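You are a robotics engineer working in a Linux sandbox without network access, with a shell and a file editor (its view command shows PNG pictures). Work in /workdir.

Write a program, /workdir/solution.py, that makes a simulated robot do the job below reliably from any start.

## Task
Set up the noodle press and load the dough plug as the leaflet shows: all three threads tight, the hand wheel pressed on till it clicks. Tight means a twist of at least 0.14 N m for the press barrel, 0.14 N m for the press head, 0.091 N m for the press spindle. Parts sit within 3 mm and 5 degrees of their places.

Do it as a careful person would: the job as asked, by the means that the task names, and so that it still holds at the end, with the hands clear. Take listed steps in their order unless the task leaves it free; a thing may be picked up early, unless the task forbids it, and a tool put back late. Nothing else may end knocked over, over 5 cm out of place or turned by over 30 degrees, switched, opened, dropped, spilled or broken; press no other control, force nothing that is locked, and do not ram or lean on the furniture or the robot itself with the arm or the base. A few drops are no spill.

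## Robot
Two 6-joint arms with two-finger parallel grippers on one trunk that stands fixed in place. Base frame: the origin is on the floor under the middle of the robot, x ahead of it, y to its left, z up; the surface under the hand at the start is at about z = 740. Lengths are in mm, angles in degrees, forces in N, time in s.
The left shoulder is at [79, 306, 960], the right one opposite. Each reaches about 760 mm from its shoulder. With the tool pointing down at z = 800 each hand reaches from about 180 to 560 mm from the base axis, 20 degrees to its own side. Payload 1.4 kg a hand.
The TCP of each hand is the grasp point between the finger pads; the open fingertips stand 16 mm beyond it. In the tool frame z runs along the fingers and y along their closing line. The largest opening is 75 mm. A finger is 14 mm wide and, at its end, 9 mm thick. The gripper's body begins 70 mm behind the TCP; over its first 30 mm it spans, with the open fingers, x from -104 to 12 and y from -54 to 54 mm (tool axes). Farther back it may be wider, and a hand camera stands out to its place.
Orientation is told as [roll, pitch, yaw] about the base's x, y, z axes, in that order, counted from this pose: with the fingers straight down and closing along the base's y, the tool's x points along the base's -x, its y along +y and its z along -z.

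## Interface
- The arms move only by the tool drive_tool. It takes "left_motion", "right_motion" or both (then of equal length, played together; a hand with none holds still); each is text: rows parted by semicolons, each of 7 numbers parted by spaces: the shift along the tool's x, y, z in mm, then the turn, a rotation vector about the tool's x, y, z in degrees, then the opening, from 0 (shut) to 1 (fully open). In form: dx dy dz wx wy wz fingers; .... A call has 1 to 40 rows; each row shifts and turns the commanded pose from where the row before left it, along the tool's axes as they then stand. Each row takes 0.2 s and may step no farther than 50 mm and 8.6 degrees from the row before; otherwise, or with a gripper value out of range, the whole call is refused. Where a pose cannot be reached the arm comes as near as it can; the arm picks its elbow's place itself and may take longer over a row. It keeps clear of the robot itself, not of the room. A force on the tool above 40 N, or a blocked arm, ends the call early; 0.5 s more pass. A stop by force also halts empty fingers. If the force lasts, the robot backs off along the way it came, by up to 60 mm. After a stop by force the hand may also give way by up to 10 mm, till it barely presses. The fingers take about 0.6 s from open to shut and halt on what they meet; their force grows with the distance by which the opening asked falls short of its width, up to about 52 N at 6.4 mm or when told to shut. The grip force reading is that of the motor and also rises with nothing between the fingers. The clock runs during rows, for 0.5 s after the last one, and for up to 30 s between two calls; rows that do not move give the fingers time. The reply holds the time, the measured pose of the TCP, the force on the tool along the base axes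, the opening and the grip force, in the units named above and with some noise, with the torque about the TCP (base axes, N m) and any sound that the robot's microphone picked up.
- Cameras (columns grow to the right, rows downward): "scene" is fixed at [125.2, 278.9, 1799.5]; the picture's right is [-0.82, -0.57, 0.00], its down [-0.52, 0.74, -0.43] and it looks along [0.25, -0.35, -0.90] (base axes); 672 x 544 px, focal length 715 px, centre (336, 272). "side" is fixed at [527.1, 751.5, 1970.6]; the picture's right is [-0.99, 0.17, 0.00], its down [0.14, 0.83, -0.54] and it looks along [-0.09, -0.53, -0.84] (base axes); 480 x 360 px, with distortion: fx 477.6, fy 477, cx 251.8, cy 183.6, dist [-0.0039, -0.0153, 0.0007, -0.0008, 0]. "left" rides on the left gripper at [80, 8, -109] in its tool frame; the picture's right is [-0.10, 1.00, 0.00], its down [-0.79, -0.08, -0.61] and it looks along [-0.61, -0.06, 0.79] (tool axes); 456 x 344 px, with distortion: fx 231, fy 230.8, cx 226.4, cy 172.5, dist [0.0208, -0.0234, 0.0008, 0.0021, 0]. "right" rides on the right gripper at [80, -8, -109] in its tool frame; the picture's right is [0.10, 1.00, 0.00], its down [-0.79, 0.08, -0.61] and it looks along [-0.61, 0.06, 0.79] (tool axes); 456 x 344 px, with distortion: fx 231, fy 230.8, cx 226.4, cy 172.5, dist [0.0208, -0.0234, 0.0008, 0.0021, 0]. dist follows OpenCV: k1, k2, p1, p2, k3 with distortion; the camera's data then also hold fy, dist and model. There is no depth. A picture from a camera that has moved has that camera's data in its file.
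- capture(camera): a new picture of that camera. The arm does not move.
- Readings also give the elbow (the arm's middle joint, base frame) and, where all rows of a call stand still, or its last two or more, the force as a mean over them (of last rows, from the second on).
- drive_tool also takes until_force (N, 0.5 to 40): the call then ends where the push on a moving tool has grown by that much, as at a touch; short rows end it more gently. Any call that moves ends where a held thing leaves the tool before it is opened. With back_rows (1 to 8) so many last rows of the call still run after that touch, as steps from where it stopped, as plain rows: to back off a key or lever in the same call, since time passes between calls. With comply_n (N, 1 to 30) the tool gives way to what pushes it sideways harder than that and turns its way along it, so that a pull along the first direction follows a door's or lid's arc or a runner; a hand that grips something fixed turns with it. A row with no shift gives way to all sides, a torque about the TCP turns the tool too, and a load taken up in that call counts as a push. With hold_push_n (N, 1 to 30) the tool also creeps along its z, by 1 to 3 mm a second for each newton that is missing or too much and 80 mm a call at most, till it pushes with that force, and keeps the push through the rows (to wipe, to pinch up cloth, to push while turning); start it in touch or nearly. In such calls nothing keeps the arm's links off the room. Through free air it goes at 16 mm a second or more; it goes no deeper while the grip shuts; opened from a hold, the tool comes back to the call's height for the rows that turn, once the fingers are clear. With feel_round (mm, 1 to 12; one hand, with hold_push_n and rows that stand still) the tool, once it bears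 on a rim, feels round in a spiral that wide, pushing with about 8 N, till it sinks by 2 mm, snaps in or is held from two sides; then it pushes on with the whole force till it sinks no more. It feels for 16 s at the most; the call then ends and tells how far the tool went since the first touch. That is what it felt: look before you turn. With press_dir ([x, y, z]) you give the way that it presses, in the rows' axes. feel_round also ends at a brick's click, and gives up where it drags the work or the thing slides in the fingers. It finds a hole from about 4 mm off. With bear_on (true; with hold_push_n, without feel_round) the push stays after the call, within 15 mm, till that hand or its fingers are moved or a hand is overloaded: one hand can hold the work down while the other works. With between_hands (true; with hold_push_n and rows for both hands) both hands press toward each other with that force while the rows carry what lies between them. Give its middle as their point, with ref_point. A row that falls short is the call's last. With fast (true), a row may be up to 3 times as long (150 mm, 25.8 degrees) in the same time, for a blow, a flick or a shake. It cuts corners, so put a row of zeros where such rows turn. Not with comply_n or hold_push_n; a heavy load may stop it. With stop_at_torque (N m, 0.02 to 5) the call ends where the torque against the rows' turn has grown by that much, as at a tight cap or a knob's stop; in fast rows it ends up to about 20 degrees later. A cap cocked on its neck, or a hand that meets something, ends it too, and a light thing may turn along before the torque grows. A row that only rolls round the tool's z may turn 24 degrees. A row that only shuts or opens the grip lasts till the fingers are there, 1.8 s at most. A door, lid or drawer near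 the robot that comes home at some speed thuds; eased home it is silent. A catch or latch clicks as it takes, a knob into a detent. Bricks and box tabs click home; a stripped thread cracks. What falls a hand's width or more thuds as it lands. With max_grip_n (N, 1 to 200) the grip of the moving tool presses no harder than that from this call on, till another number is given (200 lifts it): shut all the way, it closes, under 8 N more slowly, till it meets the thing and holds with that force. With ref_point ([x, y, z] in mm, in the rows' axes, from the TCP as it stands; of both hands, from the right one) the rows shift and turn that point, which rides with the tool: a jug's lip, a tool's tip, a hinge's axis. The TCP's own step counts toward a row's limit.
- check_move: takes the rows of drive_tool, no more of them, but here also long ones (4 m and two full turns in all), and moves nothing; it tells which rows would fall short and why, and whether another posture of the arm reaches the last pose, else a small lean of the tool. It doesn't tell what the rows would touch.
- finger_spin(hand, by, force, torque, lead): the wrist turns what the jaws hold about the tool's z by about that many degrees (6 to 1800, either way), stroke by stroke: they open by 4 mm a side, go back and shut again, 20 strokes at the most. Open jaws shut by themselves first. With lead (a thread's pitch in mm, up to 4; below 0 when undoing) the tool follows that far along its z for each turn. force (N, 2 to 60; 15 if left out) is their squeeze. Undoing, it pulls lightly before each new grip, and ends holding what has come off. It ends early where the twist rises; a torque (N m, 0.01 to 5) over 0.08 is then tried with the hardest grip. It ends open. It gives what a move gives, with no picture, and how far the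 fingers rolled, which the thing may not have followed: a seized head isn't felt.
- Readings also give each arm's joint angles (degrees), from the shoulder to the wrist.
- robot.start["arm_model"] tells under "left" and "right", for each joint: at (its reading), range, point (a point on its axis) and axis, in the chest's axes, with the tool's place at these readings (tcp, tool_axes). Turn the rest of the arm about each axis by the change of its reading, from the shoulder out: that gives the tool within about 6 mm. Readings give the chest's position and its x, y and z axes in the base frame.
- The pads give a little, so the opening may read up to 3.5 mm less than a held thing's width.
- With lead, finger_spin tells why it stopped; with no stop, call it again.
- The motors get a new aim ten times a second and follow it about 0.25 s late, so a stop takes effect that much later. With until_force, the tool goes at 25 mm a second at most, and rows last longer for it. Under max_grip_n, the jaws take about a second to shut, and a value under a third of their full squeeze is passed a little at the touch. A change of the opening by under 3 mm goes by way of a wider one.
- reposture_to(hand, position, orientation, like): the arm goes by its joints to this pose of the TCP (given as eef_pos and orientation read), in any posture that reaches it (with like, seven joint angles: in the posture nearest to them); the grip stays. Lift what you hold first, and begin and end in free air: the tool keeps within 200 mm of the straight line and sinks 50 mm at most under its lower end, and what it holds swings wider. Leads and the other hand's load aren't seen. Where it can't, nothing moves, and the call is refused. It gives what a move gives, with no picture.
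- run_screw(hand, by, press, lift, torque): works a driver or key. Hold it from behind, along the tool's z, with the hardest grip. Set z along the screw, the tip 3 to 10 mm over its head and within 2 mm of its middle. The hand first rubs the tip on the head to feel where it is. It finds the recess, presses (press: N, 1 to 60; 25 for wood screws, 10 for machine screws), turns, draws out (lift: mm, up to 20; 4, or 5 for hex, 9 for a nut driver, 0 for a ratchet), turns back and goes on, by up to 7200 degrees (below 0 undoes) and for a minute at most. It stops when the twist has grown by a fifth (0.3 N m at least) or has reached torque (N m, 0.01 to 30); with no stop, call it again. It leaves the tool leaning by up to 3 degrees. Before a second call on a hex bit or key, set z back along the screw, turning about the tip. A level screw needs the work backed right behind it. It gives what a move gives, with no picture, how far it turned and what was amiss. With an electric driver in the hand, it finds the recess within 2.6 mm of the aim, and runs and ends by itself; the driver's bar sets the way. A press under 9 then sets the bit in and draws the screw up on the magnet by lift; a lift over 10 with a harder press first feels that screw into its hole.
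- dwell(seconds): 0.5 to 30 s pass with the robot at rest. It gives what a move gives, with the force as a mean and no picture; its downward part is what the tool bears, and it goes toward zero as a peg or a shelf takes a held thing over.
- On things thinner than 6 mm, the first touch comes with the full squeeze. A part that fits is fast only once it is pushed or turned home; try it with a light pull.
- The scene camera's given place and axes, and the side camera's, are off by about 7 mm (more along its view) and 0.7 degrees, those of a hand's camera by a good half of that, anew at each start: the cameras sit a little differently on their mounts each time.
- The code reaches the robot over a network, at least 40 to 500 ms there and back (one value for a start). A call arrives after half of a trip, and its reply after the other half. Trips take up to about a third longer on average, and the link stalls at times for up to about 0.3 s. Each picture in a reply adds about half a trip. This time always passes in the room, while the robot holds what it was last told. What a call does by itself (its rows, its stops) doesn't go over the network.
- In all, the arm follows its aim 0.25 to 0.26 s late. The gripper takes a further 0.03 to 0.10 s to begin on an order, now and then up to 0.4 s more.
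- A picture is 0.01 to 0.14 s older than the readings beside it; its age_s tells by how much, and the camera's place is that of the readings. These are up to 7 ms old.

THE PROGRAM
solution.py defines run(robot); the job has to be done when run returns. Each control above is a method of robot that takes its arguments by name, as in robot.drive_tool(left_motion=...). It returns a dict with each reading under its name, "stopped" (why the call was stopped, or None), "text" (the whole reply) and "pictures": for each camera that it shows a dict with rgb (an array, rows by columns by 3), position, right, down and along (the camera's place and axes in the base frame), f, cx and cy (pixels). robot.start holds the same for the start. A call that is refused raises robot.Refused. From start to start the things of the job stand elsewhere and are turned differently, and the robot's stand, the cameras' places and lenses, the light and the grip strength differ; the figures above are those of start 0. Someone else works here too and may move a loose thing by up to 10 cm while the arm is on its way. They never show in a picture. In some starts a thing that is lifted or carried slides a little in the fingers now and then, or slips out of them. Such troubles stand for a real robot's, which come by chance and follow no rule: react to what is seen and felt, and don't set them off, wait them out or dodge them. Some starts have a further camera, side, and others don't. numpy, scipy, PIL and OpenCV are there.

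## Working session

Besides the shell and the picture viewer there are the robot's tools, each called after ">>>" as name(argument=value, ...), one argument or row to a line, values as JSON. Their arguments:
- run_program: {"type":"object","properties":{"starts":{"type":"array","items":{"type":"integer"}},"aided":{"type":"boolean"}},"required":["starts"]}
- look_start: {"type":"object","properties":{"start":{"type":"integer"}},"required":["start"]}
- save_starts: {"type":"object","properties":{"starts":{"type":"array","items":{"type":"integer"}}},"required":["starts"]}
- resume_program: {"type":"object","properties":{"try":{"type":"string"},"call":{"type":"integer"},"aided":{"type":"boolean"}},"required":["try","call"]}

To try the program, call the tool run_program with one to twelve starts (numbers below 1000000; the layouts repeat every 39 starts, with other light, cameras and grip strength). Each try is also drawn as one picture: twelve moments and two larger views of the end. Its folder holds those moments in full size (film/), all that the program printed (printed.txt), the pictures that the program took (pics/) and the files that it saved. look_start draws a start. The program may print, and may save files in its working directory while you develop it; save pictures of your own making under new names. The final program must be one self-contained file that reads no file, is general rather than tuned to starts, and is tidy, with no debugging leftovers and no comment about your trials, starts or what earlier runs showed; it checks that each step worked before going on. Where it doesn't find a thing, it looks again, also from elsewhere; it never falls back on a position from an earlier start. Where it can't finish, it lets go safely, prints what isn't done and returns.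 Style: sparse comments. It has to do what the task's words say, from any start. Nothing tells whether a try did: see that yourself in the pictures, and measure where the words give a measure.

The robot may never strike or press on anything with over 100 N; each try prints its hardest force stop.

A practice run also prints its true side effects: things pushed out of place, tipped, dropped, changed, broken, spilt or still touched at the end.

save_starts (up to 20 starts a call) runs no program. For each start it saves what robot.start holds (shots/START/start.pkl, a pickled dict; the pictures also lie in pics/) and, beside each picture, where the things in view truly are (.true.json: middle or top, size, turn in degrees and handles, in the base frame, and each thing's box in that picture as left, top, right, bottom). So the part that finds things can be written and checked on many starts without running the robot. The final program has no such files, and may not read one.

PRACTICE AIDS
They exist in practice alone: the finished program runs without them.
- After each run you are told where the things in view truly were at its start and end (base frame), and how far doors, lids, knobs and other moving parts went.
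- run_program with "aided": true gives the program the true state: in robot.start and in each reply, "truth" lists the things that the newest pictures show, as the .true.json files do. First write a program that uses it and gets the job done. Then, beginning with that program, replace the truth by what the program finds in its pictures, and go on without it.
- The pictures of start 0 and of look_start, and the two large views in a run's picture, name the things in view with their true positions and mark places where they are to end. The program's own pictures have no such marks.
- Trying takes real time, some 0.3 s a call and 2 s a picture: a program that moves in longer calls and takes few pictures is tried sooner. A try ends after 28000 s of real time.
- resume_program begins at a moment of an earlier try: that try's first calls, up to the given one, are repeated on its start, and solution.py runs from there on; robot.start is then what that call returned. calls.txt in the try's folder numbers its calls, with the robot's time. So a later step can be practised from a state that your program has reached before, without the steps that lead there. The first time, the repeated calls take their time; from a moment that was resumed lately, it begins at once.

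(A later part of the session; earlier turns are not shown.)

```bash
cd /workdir; cat src/d_arm.py src/e_scene.py
```

```text
# Arms

JOINT_LOW = np.array([-146, -86, 32, -86, 4, -116])
JOINT_HIGH = np.array([171, 116, 158, 86, 176, 116])
BIAS_LIMIT = np.array([2.0, 2.5, 2.5, 5, 5, 5])
DITHER = np.array([0.35, 0.7, -0.9, 0.8, 0.7, 0.8])
ERROR_SPREAD = np.array([1, 1, 1, 2, 2, 4, 0.6, 0.6, 0.6, 6, 6, 4, 0.7, 0.7, 0.4, 0.6, 0.6, 0.6, 0.12, 0.12, 0.12])
STIFFNESS = np.array([80, 80, 80, 10, 10, 10])  # N m per radian
FULL_OPENING = 75.0


def forward(side, q):
    return (shift(60, 300 * side, 960) @ rz(-side * q[0]) @ shift(20) @ ry(q[1]) @ shift(z=264) @ ry(q[2])
            @ shift(-60, 0, 245) @ ry(q[3]) @ shift(z=74.25) @ rx(side * (90 - q[4])) @ rz(-side * q[5])
            @ shift(44, 0, 166.05))


def inverse(side, tool):
    x, y, z = apply(tool, [-44, 0, -166.05]) - [60, 300 * side, 960]
    swing = angle_of(x, y)
    rest = rz(-swing) @ tool
    pitch = angle_of(rest[2, 2], rest[0, 2]) % 360
    rest = ry(-pitch) @ rest
    bend = angle_of(rest[2, 2], -rest[1, 2])
    c, s = cos_sin(pitch)
    out, up, upper, fore = math.hypot(x, y) - 20 - 74.25 * s, z - 74.25 * c, 264, math.hypot(245, 60)
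    cosine = (out ** 2 + up ** 2 - upper ** 2 - fore ** 2) / (2 * upper * fore)
    if abs(cosine) > 1:
        return None
    elbow = math.acos(cosine)
    q1 = angle_of(up, out) - angle_of(upper + fore * cosine, fore * math.sin(elbow))
    q2 = math.degrees(elbow) + angle_of(245, 60)
    return np.array([-side * swing, q1, q2, pitch - q1 - q2, 90 - side * bend, -side * heading(rx(-bend) @ rest)])


def hand_spheres(opening):
    """The gripper and its camera as spheres (x, y, z, radius) in the tool frame."""
    spheres = []
    for z in (16, 6, -6, -20, -36, -54, -70):
        back = np.interp(z, [-55, -30, 16], [-92, -43, -7])
        thickness = np.interp(z, [-55, -15, 16], [26, 13, 9])
        spheres += [(x, side * (opening / 2 + y), z, 0) for x in np.linspace(back, 8, int((8 - back) / 14) + 2)
                    for y in (0, thickness) for side in (1, -1)]
    spheres += [(x, y, -84, 14) for x in np.linspace(-88, -2, 6) for y in np.linspace(-40, 40, 5)]
    spheres += [(-44, 0, -130, 38), (-44, 0, -175, 45), (80, 0, -109, 22), (45, 0, -112, 14)]
    return np.array(spheres, float)


def forearm_spheres(side, q):
    """The wrist's motor and the forearm as spheres in the tool frame."""
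    wrist = shift(-44, 0, -166.05) @ rz(side * q[5]) @ rx(side * (q[4] - 90))
    forearm = wrist @ shift(z=-74.25) @ ry(-q[3])
    centres = [apply(wrist, [[-62, 0, 0], [-50, 0, -50]]), apply(forearm, [[0, 0, -z] for z in (0, 60, 120, 180)])]
    return np.c_[np.vstack(centres), np.full(6, 42)]


class Link:
    """The robot and its latest readings."""

    def __init__(self, robot):
        self.robot, self.latest, self.heard = robot, robot.start, ""

    def call(self, name, **arguments):
        try:
            reply = getattr(self.robot, name)(**arguments)
        except self.robot.Refused as refusal:
            raise Trouble(f"the robot refused a move: {refusal}") from refusal
        if "left_eef_pos" in reply:
            self.latest = reply
        self.heard += reply.get("heard") or ""
        return reply


class Arm:
    """One arm with a model of how far its tool truly lies from where the motors read it."""

    def __init__(self, link, name):
        self.link, self.name, self.side = link, name, 1 if name == "left" else -1
        self.base, self.frame = shift(60, 300 * self.side), np.eye(4)
        self.command, self.bias, self.opening = self.reading(), np.zeros(6), self.read("grip_width")
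        picture = link.latest["pictures"].get(name) or link.call("capture", camera=name)["pictures"][name]
        self.given_mount = self.finger_mount = inv(self.reading()) @ camera_pose(picture)
        self.table_colour, self.load, self.hold, self.first_hold = np.ones(3), None, None, None
        self.set_errors(np.zeros(len(ERROR_SPREAD)))
        self.aim = self.joints()

    def read(self, key):
        return np.array(self.link.latest[f"{self.name}_{key}"], float)

    def reading(self):
        roll, pitch, yaw = self.read("orientation")
        return shift(*self.read("eef_pos")) @ rz(yaw) @ ry(pitch) @ rx(roll) @ ry(180)

    def joints(self):
        return inverse(self.side, self.reading())

    def set_errors(self, errors):
        """Joint offsets, sag, the offset of the arm's base and that of the camera."""
        self.errors = errors
        middle = shift(350, 50 * self.side, 800)
        self.stand = self.frame @ middle @ twist(errors[9:15]) @ inv(middle)
        self.mount = self.finger_mount @ twist(errors[15:])

    def offsets(self, q):
        load = np.sin(np.radians(np.cumsum(q[1:4]) - [0, 14, 0])) - [0.6, 1, 0]
        upper, fore, wrist = (self.errors[6:9] + [0.3, 0.3, 0.4]) * load
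        return self.errors[:6] + [0, upper + fore, fore, wrist, 0, 0]

    def tool(self, q=None):
        """The true pose of the tool at these joint readings, or now."""
        q = self.joints() if q is None else q
        return self.stand @ forward(self.side, q + self.offsets(q))

    def solve(self, tool, reserve=0):
        """The joint readings at which the tool truly has this pose, or None."""
        true = inverse(self.side, inv(self.stand) @ tool)
        if true is None:
            return None
        q = true - self.offsets(true - self.offsets(true))
        return q if (q > JOINT_LOW + reserve).all() and (q < JOINT_HIGH - reserve).all() else None

    def bearing(self, place):
        return angle_of(*(place - self.base)[:2, 3])

    def look(self):
        view = View(self, self.link.call("capture", camera=self.name)["pictures"][self.name])
        if self.load:
            self.load.place = self.tool(view.joints) @ self.hold
        return view

    def fit_mount(self, views):
        """Finds how the camera sits on the hand from the fingers' outline."""
        at, prior, widths = inv(self.given_mount), certainty(3.5, 2.5, 4.5, 0.35, 0.35, 0.35), (7, 5, 4, 3, 2, 1.3, 1)
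        for view in views:
            fit = view.fit(view.fingers, at, prior, widths=(*widths, 0.8))
            at, prior, widths = fit.pose, prior + fit.information, (1.3, 1)
        self.finger_mount = inv(at)
        self.set_errors(self.errors)
        for view in views:
            view.mask_fingers()

    def calibrate(self, sightings, place):
        """Fits the errors to sightings (view, fit) of the foot. Gives its place and the misfits."""
        def misfits(x):
            self.set_errors(x[:-3])
            there = place @ shift(*x[-3:-1]) @ rz(x[-1])
            gaps = [inv(view.pose @ fit.pose) @ there for view, fit in sightings]
            return np.array([untwist(gap @ rz(-120 * round(heading(gap) / 120))) for gap in gaps])

        noise = np.diag([0.3, 0.3, 0.3, 0.02, 0.02, 0.02])
        weights = np.array([fit.information @ np.linalg.inv(np.eye(6) + noise @ fit.information)
                            for _, fit in sightings])
        x, prior = np.r_[self.errors, 0, 0, 0], certainty(*ERROR_SPREAD, 50, 50, 50)
        for tolerance in (1000, 200, 50, 12, 12, 12):
            errors = misfits(x)
            slopes = np.stack([(misfits(x + 0.01 * step) - errors) * 100 for step in np.eye(len(x))], 2)
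            scores = np.einsum("ni,nij,nj->n", errors, weights, errors)
            weighted = np.einsum("nik,nij,n->nkj", slopes, weights, 1 / (1 + scores / tolerance))
            x = x - np.linalg.solve(prior + (weighted @ slopes).sum(0),
                                    prior @ x + np.einsum("nkj,nj->k", weighted, errors))
        self.set_errors(x[:-3])
        return place @ shift(*x[-3:-1]) @ rz(x[-1]), scores

    def play(self, rows, opening=None, **options):
        """Sends the arm through rows of joint readings. Gives the reason if it was stopped."""
        self.opening = min(self.opening if opening is None else opening, FULL_OPENING)
        for first in range(0, len(rows), 40):
            steps = []
            for q in rows[first:first + 40]:
                steps.append(np.round(untwist(inv(self.command) @ forward(self.side, q + self.bias)), 3))
                self.command, self.aim = self.command @ twist(steps[-1]), q
            text = ";".join(" ".join(f"{v:.3f}" for v in (*step, self.opening / FULL_OPENING)) for step in steps)
            reply = self.link.call("drive_tool", **{f"{self.name}_motion": text}, **options)
            if reply["stopped"]:
                self.command, self.aim, self.bias = self.reading(), self.joints(), np.zeros(6)
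                return reply["stopped"]
        return None

    def paced(self, path, pace):
        """Rows along a path of joint readings, about pace mm apart, easing in and out."""
        tools = [forward(self.side, q) for q in path]
        steps = np.array([untwist(inv(a) @ b) for a, b in zip(tools, tools[1:])])
        way = np.r_[0, np.cumsum(np.maximum(norm(steps[:, :3]) / pace, norm(steps[:, 3:]) / 7.5) + 1e-9)]
        rows = np.arange(int(way[-1]) + 3)
        marks = np.cumsum(np.minimum(1, np.minimum(rows + 0.8, rows[::-1] + 0.3) / 2))
        return list(np.stack([np.interp(marks / marks[-1] * way[-1], way, joint) for joint in np.array(path).T], 1))

    def reach(self, tool):
        q = self.solve(tool, -2)
        if q is None:
            raise Trouble("a move is out of reach")
        return q

    def follow(self, rows, opening=None):
        stopped = self.play(rows, opening)
        if stopped:
            raise Trouble(f"the {self.name} arm {stopped}")

    def glide(self, goal, pace=15, rest=1):
        """Moves the tool along a straight line."""
        start = self.tool(self.aim)
        rows = self.paced([self.reach(blend(start, goal, share)) for share in np.linspace(0, 1, 9)], pace)
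        self.follow(rows + rows[-1:] * rest)

    def rise(self, height, pace=15):
        self.glide(shift(z=height) @ self.tool(self.aim), pace, 2)

    def back_off(self, distance):
        self.glide(self.tool(self.aim) @ shift(z=-distance), 12, 2)

    def push(self, force):
        """How much farther the soft joints have to be sent for the tool to press down with this force."""
        height = self.tool(self.aim)[2, 3]
        levers = np.array([height - self.tool(self.aim + 0.01 * step)[2, 3] for step in np.eye(6)]) * 100
        return force * levers * np.degrees(1) ** 2 / 1000 / STIFFNESS

    def settle(self, tolerance):
        """Shakes the joints free of their friction."""
        self.follow([self.aim + share * DITHER for share in (1, -1, 0.8, -0.65, 0.5, -0.35, 0.2, -0.1, 0, 0)])
        self.trim(tolerance)

    def trim(self, tolerance):
        """Corrects the command, within bounds, till the tool rests where it was sent."""
        for gain in (0.8, 0.6, 0.6, 0.5):
            if norm((self.tool() - self.tool(self.aim))[:3, 3] * [1, 1, 0.4]) < tolerance:
                break
            change = np.clip(self.bias + gain * (self.aim - self.joints()), -BIAS_LIMIT, BIAS_LIMIT) - self.bias
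            self.bias = self.bias + change
            self.follow([self.aim - share * change for share in (0.75, 0.5, 0.25, 0, 0)])

    def open(self, opening):
        self.load = None
        self.play([self.aim], opening)

    def shut(self, force):
        """Gives the width of what the fingers met."""
        self.play([self.aim], 0, max_grip_n=force)
        self.play([self.aim] * 2)
        return self.read("grip_width")


# The scene

TRAVEL_MARGIN = 22.0
LEAFLET_HALF_WIDTH, LEAFLET_HEIGHT, LEAFLET_LEAN = 210.0, 265.0, 36.0
ROBOT_POSTS = np.array([[60, 300, 62, 800, 1000], [60, -300, 62, 800, 1000], [0, 0, 80, 800, 1600]], float)
PARKED_POSTS = np.array([[280, 415, 105, 980, 1400], [140, 345, 60, 1000, 1400]], float)


class Thing:
    def __init__(self, kind, place, carrier=None):
        self.kind, self.shape, self.place, self.carrier = kind, SHAPES[kind], place, carrier


class Scene:
    """What is known to stand on the table. Till that is charted, all of its first 110 mm count as taken."""

    def __init__(self):
        self.things, self.leaflet, self.charted = [], shift(480, 0, TABLE), False
        self.low_walls, self.high_walls = np.array([-np.inf, -545.0]), np.array([700.0, 545.0])

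    def make_room(self, place):
        """There may be a wall a hand's width beyond any part."""
        self.low_walls = np.minimum(self.low_walls, place[:2, 3] - 92)
        self.high_walls = np.maximum(self.high_walls, place[:2, 3] + 92)

    def add(self, kind, place, carrier=None):
        self.things.append(Thing(kind, place, carrier))
        if kind != "saucer":
            self.make_room(place)
        return self.things[-1]

    def all(self, kind):
        return [thing for thing in self.things if thing.kind == kind]

    def move(self, thing, place):
        """Notes a thing's new place, and that of what it carries."""
        for rider in self.things:
            if rider.carrier is thing:
                self.move(rider, upright(place) @ inv(upright(thing.place)) @ rider.place)
        thing.place = place
        self.make_room(place)

    def is_taken(self, place, radius, own=None):
        return any((norm(apply(thing.place, thing.shape.posts[:, :3] * [1, 1, 0])[:, :2] - place[:2, 3])
                    < thing.shape.posts[:, 2] + radius).any() for thing in self.things if thing is not own)

    def gauge(self, arm, opening, skip=None, loaded=False, floor=TABLE - 5):
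        """A function of the joints that tells how far the arm stays from everything."""
        rigid = hand_spheres(opening)
        if loaded:
            rigid = np.vstack([rigid, np.pad(apply(arm.hold, arm.load.shape.hull), ((0, 0), (0, 1)))])
        posts = [ROBOT_POSTS, PARKED_POSTS * [1, -arm.side, 1, 1, 1]]
        for thing in (thing for thing in self.things if thing is not skip):
            x, y, r, low, high = thing.shape.posts.T
            bottoms = apply(thing.place, np.c_[x, y, low])
            posts.append(np.c_[bottoms[:, :2], r, bottoms[:, 2], bottoms[:, 2] + high - low])
        px, py, radii, low, high = np.vstack(posts).T
        floor, half_width = (floor, LEAFLET_HALF_WIDTH) if self.charted else (TABLE + 95, np.inf)
        to_leaflet, (c, s) = inv(self.leaflet), cos_sin(LEAFLET_LEAN)

        def gap(q):
            spheres = np.vstack([rigid, forearm_spheres(arm.side, q)])
            centres = apply(arm.tool(q), spheres[:, :3])
            x, y, z = np.hsplit(centres, 3)
            radial, axial = np.hypot(x - px, y - py) - radii, np.maximum(low - z, z - high)
            to_posts = np.where((radial > 0) & (axial > 0), np.hypot(radial, axial), np.maximum(radial, axial))
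            to_posts[len(rigid):, :len(ROBOT_POSTS)] = np.inf
            u, v, w = apply(to_leaflet, centres).T
            to_board = np.max([w * s - u * c, abs(v) - half_width, w - LEAFLET_HEIGHT], 0)
            to_platform = np.max([centres[:, 0] - 162, centres[:, 2] - 857, abs(centres[:, 1]) - 450], 0)
            to_walls = np.minimum(centres[:, :2] - self.low_walls, self.high_walls - centres[:, :2]).min(1)
            nearest = np.min([to_posts.min(1), to_board, to_platform, to_walls, centres[:, 2] - floor], 0)
            return (nearest - spheres[:, 3]).min()

        return gap

    def travel(self, arm, goal, opening=None):
        gap = self.gauge(arm, max(arm.opening, opening or 0), arm.load, bool(arm.load), TABLE + 15)
        stops = route(arm, arm.aim, goal, gap)
        arm.bias = np.zeros(6)
        arm.follow([row for a, b in zip(stops, stops[1:]) for row in arm.paced(np.linspace(a, b, 9), 40)]
                   + [goal] * 3, opening)

    def park(self, arm):
        goal = arm.reach(arm.base @ rz(28 * arm.side) @ shift(215, 0, 1000) @ hand(0))
        if norm(goal - arm.aim) > 12:
            self.travel(arm, goal)


def route(arm, start, goal, gap):
    """Joint readings from start to goal, between which the arm can move straight in its joints."""
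    ends = [(arm.tool(q)[:3, 3], gap(q) - 1.5) for q in (start, goal)]

    def is_clear(q):
        here = arm.tool(q)[:3, 3]
        return gap(q) > min(TRAVEL_MARGIN, *(room + 0.15 * norm(here - end) for end, room in ends))

    detours = [q + [0, -back, fold, back - fold + pitch, 0, 0] for q in (start, (start + goal) / 2, goal)
               for back in (0, 7, 15, 25, 40, 55) for fold in (-40, -22, -10, 0, 12, 28) for pitch in (0, -25)]
    nodes = np.array([start, goal] + [q for q in detours if (q > JOINT_LOW).all() and (q < JOINT_HIGH).all()
                                      and is_clear(q)])
    lengths = norm((nodes[:, None] - nodes) * [7, 7, 6, 4, 3, 2])
    costs, checked = lengths + 60, set()
    for _ in range(1500):
        before = dijkstra(costs, indices=1, return_predecessors=True)[1]
        if before[0] < 0:
            break
        path = [0]
        while path[-1] != 1:
            path.append(before[path[-1]])
        for a, b in (edge for edge in zip(path, path[1:]) if edge not in checked):
            shares = sorted(np.linspace(0, 1, int(lengths[a, b] / 14) + 3)[1:-1], key=lambda share: abs(share - 0.5))
            if not all(is_clear(nodes[a] + share * (nodes[b] - nodes[a])) for share in shares):
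                costs[a, b] = costs[b, a] = 0
                break
            checked.add((a, b))
        else:
            return nodes[path]
    raise Trouble("there is no free way")
```

```bash
cd /workdir; cat src/f_finding.py src/g_plan.py
```

```text
# Finding things

# The heights of each thing's clearest outlines, and its colour inside the first of them: brightness,
# red and yellow as log ratios to the table's. The surest come first.
LOOKS = {
    "foot": ((13, 32), (-0.35, 0.62, 0.02)), "rack": ((26,), (-0.13, 0.25, 0.3)), "head": ((24,), (-0.4, 0.26, 0.95)),
    "piston": ((11,), (-0.45, -0.47, -0.35)), "die": ((17,), (-0.35, 0.25, 0.9)), "cradle": ((8,), (0.25, 0, 0)),
    "dish": ((26,), (0.38, 0, 0)), "saucer": ((13,), (0.23, -0.12, -0.08)), "barrel": ((77,), (-0.15, 0, 0)),
    "wheel": ((24,), (-0.65, 0, 0)), "plug": ((38,), (0.35, 0.04, 0.04)), "spindle": ((43,), (0.1, 0, 0)),
}
TABLE_AREA = (130, -760), (880, 560)
SWEEP = ((-15, 245, 960, (12,)), (0, 290, 960, (20, -18, -52)), (20, 440, 930, (-50, -28, -5, 18)))
STANDING = certainty(4, 4, 1, 0.5, 0.5, 5)
GOOD_FIT, FAIR_FIT = 0.72, 0.6
LEG_FLOOR, SAUCER_FLOOR = 6.0, 5.0


def tones(colours):
    return colours.mean(2), colours[..., 0] - colours[..., 1], colours[..., 1] - colours[..., 2]


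def propose(chart, kind, count):
    """The likeliest upright places of a thing in the chart, with their scores."""
    (heights, colour), shape = LOOKS[kind], SHAPES[kind]
    _, colours, weight = chart.layer(heights[0])
    strange = np.minimum(sum(((tone - usual) / spread) ** 2
                             for tone, usual, spread in zip(tones(colours), colour, (0.45, 0.14, 0.22))), 4)
    yaws, scores = np.arange(0, shape.period or 1, 250 / shape.radius), []
    for yaw in yaws:
        points, tangents = apply(rz(yaw), shape.points), apply(rz(yaw), shape.tangents)
        levels, across = [abs(points[:, 2] - height) <= 2 for height in heights], tangents[:, 0] - 1j * tangents[:, 1]
        rim = points[levels[0], :2]
        scores.append(np.mean([chart.gather(chart.layer(height)[0], points[level, :2], -across[level] ** 2 / level.sum())
                               for height, level in zip(heights, levels)], 0)
                      - 0.2 * chart.gather(strange, rim - 4 * unit(rim), 1 / len(rim)))
    scores = np.where(weight > 0.005, scores, -1)
    return [(shift(*chart.grid[cell], TABLE) @ rz(yaws[scores.argmax(0)[cell]]), scores.max(0)[cell])
            for cell in chart.peaks(scores.max(0), count, 20)]


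def find_leaflet(chart, beyond_x):
    """The middle of the leaflet's lower edge: a bright line of the board's length."""
    bright = np.clip(chart.layer(0)[1].mean(2), 0.05, 0.25)
    along, past = np.arange(-208, 209, 2), np.r_[-250:-214:2, 216:252:2]
    strips = [(x, ys, weight) for depth in (2, 5, 8)
              for x, ys, weight in ((depth, along, 1), (-depth, along, -1), (depth, past, -2))]
    x, y, weights = np.array([(x, y, weight) for x, ys, weight in strips for y in ys]).T
    scores = {yaw: chart.gather(bright, apply(rz(yaw), np.c_[x, y, 0 * x])[:, :2], weights)
              * (chart.grid[..., 0] > beyond_x) for yaw in range(-12, 13)}
    yaw = max(scores, key=lambda yaw: scores[yaw].max())
    return shift(*chart.grid[chart.peaks(scores[yaw], 1, 0)[0]], TABLE) @ rz(yaw) @ shift(-8)


def red_disc(views):
    """Roughly where the foot is, by its colour alone."""
    chart = Chart(views, (100, -500), (750, 400))
    disc = np.vstack([circle(r, r) for r in range(10, 85, 8)])
    share = chart.gather(np.float32(tones(chart.layer(14)[1])[1] > 0.35), disc, 1 / len(disc))
    return shift(*chart.grid[share > share.max() - 0.02].mean(0), TABLE) if share.max() > 0.6 else None


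def sight_foot(view):
    place = red_disc([view])
    if place is None:
        return None
    best = max((view.fit(SHAPES["foot"], inv(view.pose) @ place @ rz(yaw), certainty(15, 15, 15, 4, 4, 30),
                         widths=(7, 5, 4, 3, 2, 1.3, 0.9, 0.7)) for yaw in range(0, 120, 15)), key=Fit.merit)
    return best if best.merit() > GOOD_FIT else None


class Eyes:
    """Calibrates the arms, charts the table and keeps track of the things on it."""

    def __init__(self, scene, arms):
        self.scene, self.arms, self.views, self.bare_spots = scene, arms, [], []

    def take(self, arm):
        for other in self.arms:
            if other is not arm:
                self.scene.park(other)

    def look_from(self, arm, q):
        self.take(arm)
        self.scene.travel(arm, q, None if arm.load else FULL_OPENING)
        return arm.look()

    def sweep(self, arm, offset=0):
        stops = [arm.solve(arm.base @ rz((bearing - offset) * arm.side) @ shift(radius, 0, height) @ hand(0, tilt))
                 for tilt, radius, height, bearings in SWEEP for bearing in bearings]
        gap = self.scene.gauge(arm, FULL_OPENING)
        return [self.look_from(arm, q) for q in stops if q is not None and gap(q) > 15]

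    def viewpoints(self, arm, spot, count):
        """Postures, as near and as unlike as may be, in which the hand camera sees the spot."""
        gap, found = self.scene.gauge(arm, FULL_OPENING, arm.load, bool(arm.load), TABLE + 15), []
        c, s = cos_sin(10 if arm.load else 22)
        for distance in range(230, 640, 35):
            for yaw, tilt in itertools.product(sorted(range(-90, 91, 15), key=abs), (0, 12, -10, 24, 36)):
                q = arm.solve(shift(*spot[:3, 3]) @ hand(arm.bearing(spot) + yaw, tilt)
                              @ shift(s * distance - 80, 0, 109 - c * distance), 3)
                if q is not None and gap(q) > 20:
                    found.append(q)
            if len(found) > 4 * count:
                break
        chosen = found[:1]
        while len(chosen) < min(count, len(found)):
            chosen.append(max(found, key=lambda q: norm((q - chosen) * [2, 2, 2, 1, 1, 1]).min()))
        return chosen

    def calibrate(self, arm, foot):
        """Learns an arm's errors from pictures of the foot, and gives the foot's place."""
        for attempt in range(3):
            views = self.sweep(arm, 8 * attempt)
            if not attempt:
                arm.fit_mount(views)
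            spot = red_disc(views) if foot is None or attempt == 1 else foot
            if spot is None:
                continue
            views += [self.look_from(arm, q) for q in sorted(self.viewpoints(arm, spot, 9), key=lambda q: q[5])]
            sightings = [(view, fit) for view in views for fit in [sight_foot(view)] if fit]
            if len(sightings) < 6:
                continue
            seen = upright(sightings[-1][0].pose @ sightings[-1][1].pose)
            place, misfits = arm.calibrate(sightings, shift(z=TABLE - seen[2, 3]) @ seen)
            if (misfits < 60).mean() > 0.75:
                self.views += views
                return place
            arm.set_errors(0 * arm.errors)
        raise Trouble(f"the {arm.name} hand camera could not be calibrated on the foot")

    def prepare(self):
        foot = None
        for arm in self.arms:
            place = self.calibrate(arm, foot)
            if foot is not None and apart(place, foot) < 35:
                place = place @ rz(120 * round(heading(inv(place) @ foot) / 120))
                arm.frame = foot @ inv(place)
                arm.set_errors(arm.errors)
            else:
                foot = place
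            own = [view for view in self.views if view.arm is arm]
            _, colours, weight = Chart(own, (320, 150 * arm.side - 300), (520, 150 * arm.side + 300)).layer(0)
            arm.table_colour = np.exp(np.median(colours[weight > 0.01], 0) / 2)
        self.scene.add("foot", foot)
        self.chart_table()

    def confirm(self, kind, place):
        """Fits a thing in the three pictures that show its place best. Gives the place and how well it fitted."""
        shape = SHAPES[kind]
        views = sorted(self.views, key=lambda view: -len(view.outline(shape, inv(view.pose) @ place)[0])
                       / norm((view.pose - place)[:3, 3]) ** 2)[:3]
        fits = [view.fit(shape, inv(view.pose) @ place, certainty(3, 3, 1.5, 0.7, 0.7, 4)) for view in views]
        found = [view.pose @ fit.pose for view, fit in zip(views, fits)]
        middle = np.median([seen[:2, 3] for seen in found], 0)
        merits = sorted(fit.merit() * (norm(seen[:2, 3] - middle) < 6) for fit, seen in zip(fits, found))
        return shift(*middle, place[2, 3]) @ rz(heading(found[0])), merits[1]

    def identify(self, chart, kind):
        """Adds the thing to the scene if the chart shows it. Otherwise gives the places that came nearest."""
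        saucers, options = self.scene.all("saucer"), []
        for place, score in propose(chart, kind, 8):
            if kind == "plug" and saucers and apart(place, saucers[0].place) < 25:
                place = shift(z=SAUCER_FLOOR) @ place
            elif self.scene.is_taken(place, 8):
                continue
            u, v, _ = apply(inv(self.scene.leaflet), place[:3, 3])
            if len(options) < 3 and (u < 0 or abs(v) > LEAFLET_HALF_WIDTH):
                options.append((*self.confirm(kind, place), score))
        good = [option for option in options if option[1] > GOOD_FIT + 0.03 and option[2] > 0.2]
        if good:
            self.scene.add(kind, max(good, key=lambda option: 2 * option[1] + option[2])[0])
        return [] if good else [option[0] for option in options[:2]]

    def chart_table(self):
        for attempt in range(4):
            chart = Chart(self.views, *TABLE_AREA)
            self.scene.leaflet = find_leaflet(chart, self.scene.all("foot")[0].place[0, 3] + 85)
            doubts = {kind: self.identify(chart, kind) for kind in LOOKS if not self.scene.all(kind)}
            missing = [kind for kind in doubts if kind != "saucer" and not self.scene.all(kind)]
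            if not missing or attempt == 3:
                break
            for arm in self.arms:
                spots = [spot for kind in missing for spot in doubts[kind] if spot[1, 3] * arm.side > 0]
                self.views += [self.look_from(arm, q) for spot in spots for q in self.viewpoints(arm, spot, 2)]
                if attempt:
                    self.views += self.sweep(arm, 14 - 7 * attempt or 14)
        for rack in self.scene.all("rack"):
            legs = [self.confirm("leg", rack.place @ shift(*hole, LEG_FLOOR)) for hole in RACK_HOLES]
            for place, _ in sorted(legs, key=lambda leg: -leg[1])[:3]:
                self.scene.add("leg", place, rack)
        self.scene.charted = True
        edges, colours, weight = chart.layer(0)
        plain = np.all([abs(tone) < limit for tone, limit in zip(tones(colours), (0.3, 0.07, 0.07))], 0)
        room = cv2.distanceTransform(np.uint8(plain & (abs(edges) < 0.4) & (weight > 0.02)), cv2.DIST_L2, 5)
        self.bare_spots = np.dstack([chart.grid, room * chart.CELL])[::12, ::12].reshape(-1, 3)

    def fit(self, view, thing, place, prior, start=None):
        back = inv(view.pose)
        others = [(other.shape, back @ other.place) for other in self.scene.things
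                  if other is not thing and apart(other.place, place) < 200]
        return view.fit(thing.shape, back @ place, prior, others, None if start is None else back @ start)

    def track(self, view, thing, prior=STANDING):
        """Whether the picture shows a thing at its place or, if it is loose, nearby. Notes the place."""
        fit = self.fit(view, thing, thing.place, prior)
        if fit.merit() < GOOD_FIT + 0.06 and thing.kind in LOOKS and not thing.carrier:
            chart = Chart([view], thing.place[:2, 3] - 220, thing.place[:2, 3] + 220)
            places = [place for place, score in propose(chart, thing.kind, 4) if score > 0.2
                      and apart(place, thing.place) < 130 and not self.scene.is_taken(place, 0, thing)]
            fits = [self.fit(view, thing, place, STANDING) for place in places]
            fit = max([fit] + [other for other in fits if other.merit() > GOOD_FIT + 0.03], key=Fit.merit)
        if fit.merit() < (FAIR_FIT if apart(view.pose @ fit.pose, thing.place) < 3 else GOOD_FIT):
            return False
        if apart(view.pose @ fit.pose, thing.place) > 5 or abs(heading(inv(thing.place) @ view.pose @ fit.pose)) > 8:
            self.scene.move(thing, view.pose @ fit.pose)
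        thing.place = view.pose @ fit.pose
        return True

    def locate(self, view, thing):
        """Finds a thing in this picture or else from other places; then False is given."""
        root, arm = thing, view.arm
        while root.carrier:
            root = root.carrier
        for attempt, q in enumerate(itertools.chain([None], (q for spot in [root.place] for q in
                                                             self.viewpoints(arm, spot, 4)))):
            view = view if q is None else self.look_from(arm, q)
            if self.track(view, thing) or root is not thing and self.track(view, root) and self.track(view, thing):
                return attempt == 0
        raise Trouble(f"the {thing.kind} is not where it was")

    def watch(self, view, near):
        """Checks on the loose things around a place."""
        for thing in self.scene.things:
            if not thing.carrier and thing is not view.arm.load and 10 < apart(thing.place, near) < 220:
                at = inv(view.pose) @ thing.place
                if len(view.outline(thing.shape, at)[0]) > 0.3 * len(thing.shape.points):
                    before = thing.place
                    if self.track(view, thing) and apart(thing.place, before) < 5:
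                        thing.place = before


# Planning

@dataclass(frozen=True)
class Step:
    """How one part goes on. The first three heights are those of its bottom over the table."""
    kind: str
    guide: str  # the part that it is lined up with
    entry: float  # where it first meets the press
    depth: float  # how far down the hand takes it, before any turning
    seat: float
    floor: float  # the fingertips stay this far over its bottom
    width: float
    force: float
    slack: float = 2.5  # how far short of the depth it may stop
    pitch: float = 0.0
    torque: float = 0.0

    @property
    def clearance(self):
        """How far the open hand has to back off to be well clear of the part."""
        return max(SHAPES[self.kind].height - self.floor + 14, 32)

    def pinch(self, tool):
        """The point of the part that comes to lie midway between the fingers of this tool pose."""
        return np.r_[40.5 * unit(tool[:2, 3]), 20] if self.kind == "dish" else np.array([0, 0, self.floor + 7])


STEPS = (
    Step("dish", "foot", 18, 14, 14, 13, 5, 30),
    Step("leg", "foot", 32, 14, 14, 50, 12, 30),
    Step("cradle", "foot", 103, 89, 89, 9, 49.5, 40),
    Step("die", "cradle", 106, 99.5, 97, 8, 42, 25, slack=3.5),
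    Step("barrel", "cradle", 115, 103, 97, 42, 49, 26, pitch=3, torque=0.3),
    Step("plug", "barrel", 174, 155, 115, 22, 38, 10, slack=8),
    Step("piston", "barrel", 174, 157, 155, 20.5, 18, 20, slack=5),
    Step("head", "barrel", 174, 172, 166, 5, 58, 22, pitch=3, torque=0.3),
    Step("spindle", "head", 200, 199, 187, 27, 26, 34, pitch=4, torque=0.2),
    Step("wheel", "spindle", 242, 231, 231, 11, 49, 25),
)
SEATS = {"foot": 0, **{step.kind: step.seat for step in STEPS}}
TILTS = (0, 10, 20, -10, 28, 35, 42, -20, 48, 54, 60)
FINGER_PLAY = 15.0
HOVER, LIFT = 10.0, 38.0


@dataclass
class Berth:
    """Where a part is to be put down: its pose when the hand has pushed it in, and the way in."""
    place: np.ndarray
    entry: float
    period: float = 0.0
    threaded: bool = False


@dataclass
class Plan:
    cost: float
    arm: Arm = None
    grasp: np.ndarray = None


def grasps(step, tilt):
    """Tool poses in the part's frame. The dish is too wide for the hand and is pinched by its wall."""
    c, s = cos_sin(tilt)
    if step.kind == "dish":
        return [shift(0, 40.5 * side, 20) @ rx(-22 * side) @ hand(0, tilt) @ shift(z=-9) for side in (1, -1)]
    return [shift(z=step.floor + 7 * (c + abs(s))) @ hand(0, tilt) @ shift(z=-9)]


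def strain(arm, gap, step, tool, low, high, reserve):
    """How awkward it is for the arm to move between these heights over a tool pose, and to back off from it."""
    postures = []
    for there in (shift(z=high) @ tool, tool @ shift(z=-step.clearance - HOVER), shift(z=low) @ tool):
        postures.append(arm.solve(there, reserve))
        if postures[-1] is None:
            return np.inf
    room, q = min(gap(q) for q in postures), postures[-1]
    if room < 1 + reserve / 2:
        return np.inf
    return 10 / room + (q[5] / 90) ** 2 + ((q[4] - 90) / 30) ** 2 + (max(50 - postures[0][2], 0) / 12) ** 2


def approach(arm, gap, step, berth, hold, reserve):
    """The cost, the best yaw of the part in its berth, and the range of yaws to screw it through."""
    yaws = np.arange(0, 360, berth.period or 10)
    costs = np.array([strain(arm, gap, step, berth.place @ rz(yaw) @ inv(hold), 6, berth.entry + HOVER, reserve)
                      for yaw in yaws])
    best = costs.argmin()
    if not berth.threaded or np.isinf(costs[best]):
        return costs[best], yaws[best], None
    usable = np.roll(costs < costs[best] + 5, -best)
    first, last = yaws[best] + 10 * (usable.argmin() - 1), yaws[best] - 10 * usable[::-1].argmin()
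    if first - last < 40:
        return np.inf, None, None
    return costs[best] + 200 / (first - last), min(first, max(yaws[best], last + 120)), (first, last)


def plan_transfer(scene, arms, step, thing, berth):
    """The easiest way to take a thing and put it into a berth with one grasp."""
    best = Plan(np.inf)
    yaws = range(30, 390, 60) if thing.kind == "wheel" else range(0, 360, 15)
    gaps = {arm: scene.gauge(arm, step.width + FINGER_PLAY, thing) for arm in arms}
    for tilt, arm in itertools.product(TILTS, arms):
        for grasp in grasps(step, tilt) if (tilt / 22) ** 2 < best.cost else ():
            putting = None
            for yaw in yaws:
                cost = (tilt / 22) ** 2 + strain(arm, gaps[arm], step, thing.place @ rz(yaw) @ grasp, 0, LIFT, 3)
                if cost < best.cost and (putting is None or berth.period):
                    putting = approach(arm, gaps[arm], step, berth, inv(rz(yaw) @ grasp), 4)[0]
                if cost < best.cost and cost + putting < best.cost:
                    best = Plan(cost + putting, arm, rz(yaw) @ grasp)
    return best


def plan_relay(scene, arms, step, thing, berth, spots):
    """A free place on the table to which the thing can be taken, and from there on into the berth."""
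    best, best_cost = None, np.inf
    places = [shift(x, y, TABLE) for x, y, room in spots if room > thing.shape.radius + 8]
    places = [place for place in places if not scene.is_taken(place, thing.shape.radius + 35, thing)]
    places.sort(key=lambda place: sum(abs(apart(place, arm.base) - 380) ** 2 for arm in arms))
    start = thing.place
    for place in places[:60:3]:
        halt = Berth(place, 0)
        cost = plan_transfer(scene, arms, step, thing, halt).cost
        if cost < best_cost:
            thing.place = place
            cost += 2 * plan_transfer(scene, arms, step, thing, berth).cost
            thing.place = start
        if cost < best_cost:
            best, best_cost = halt, cost
    return best
```

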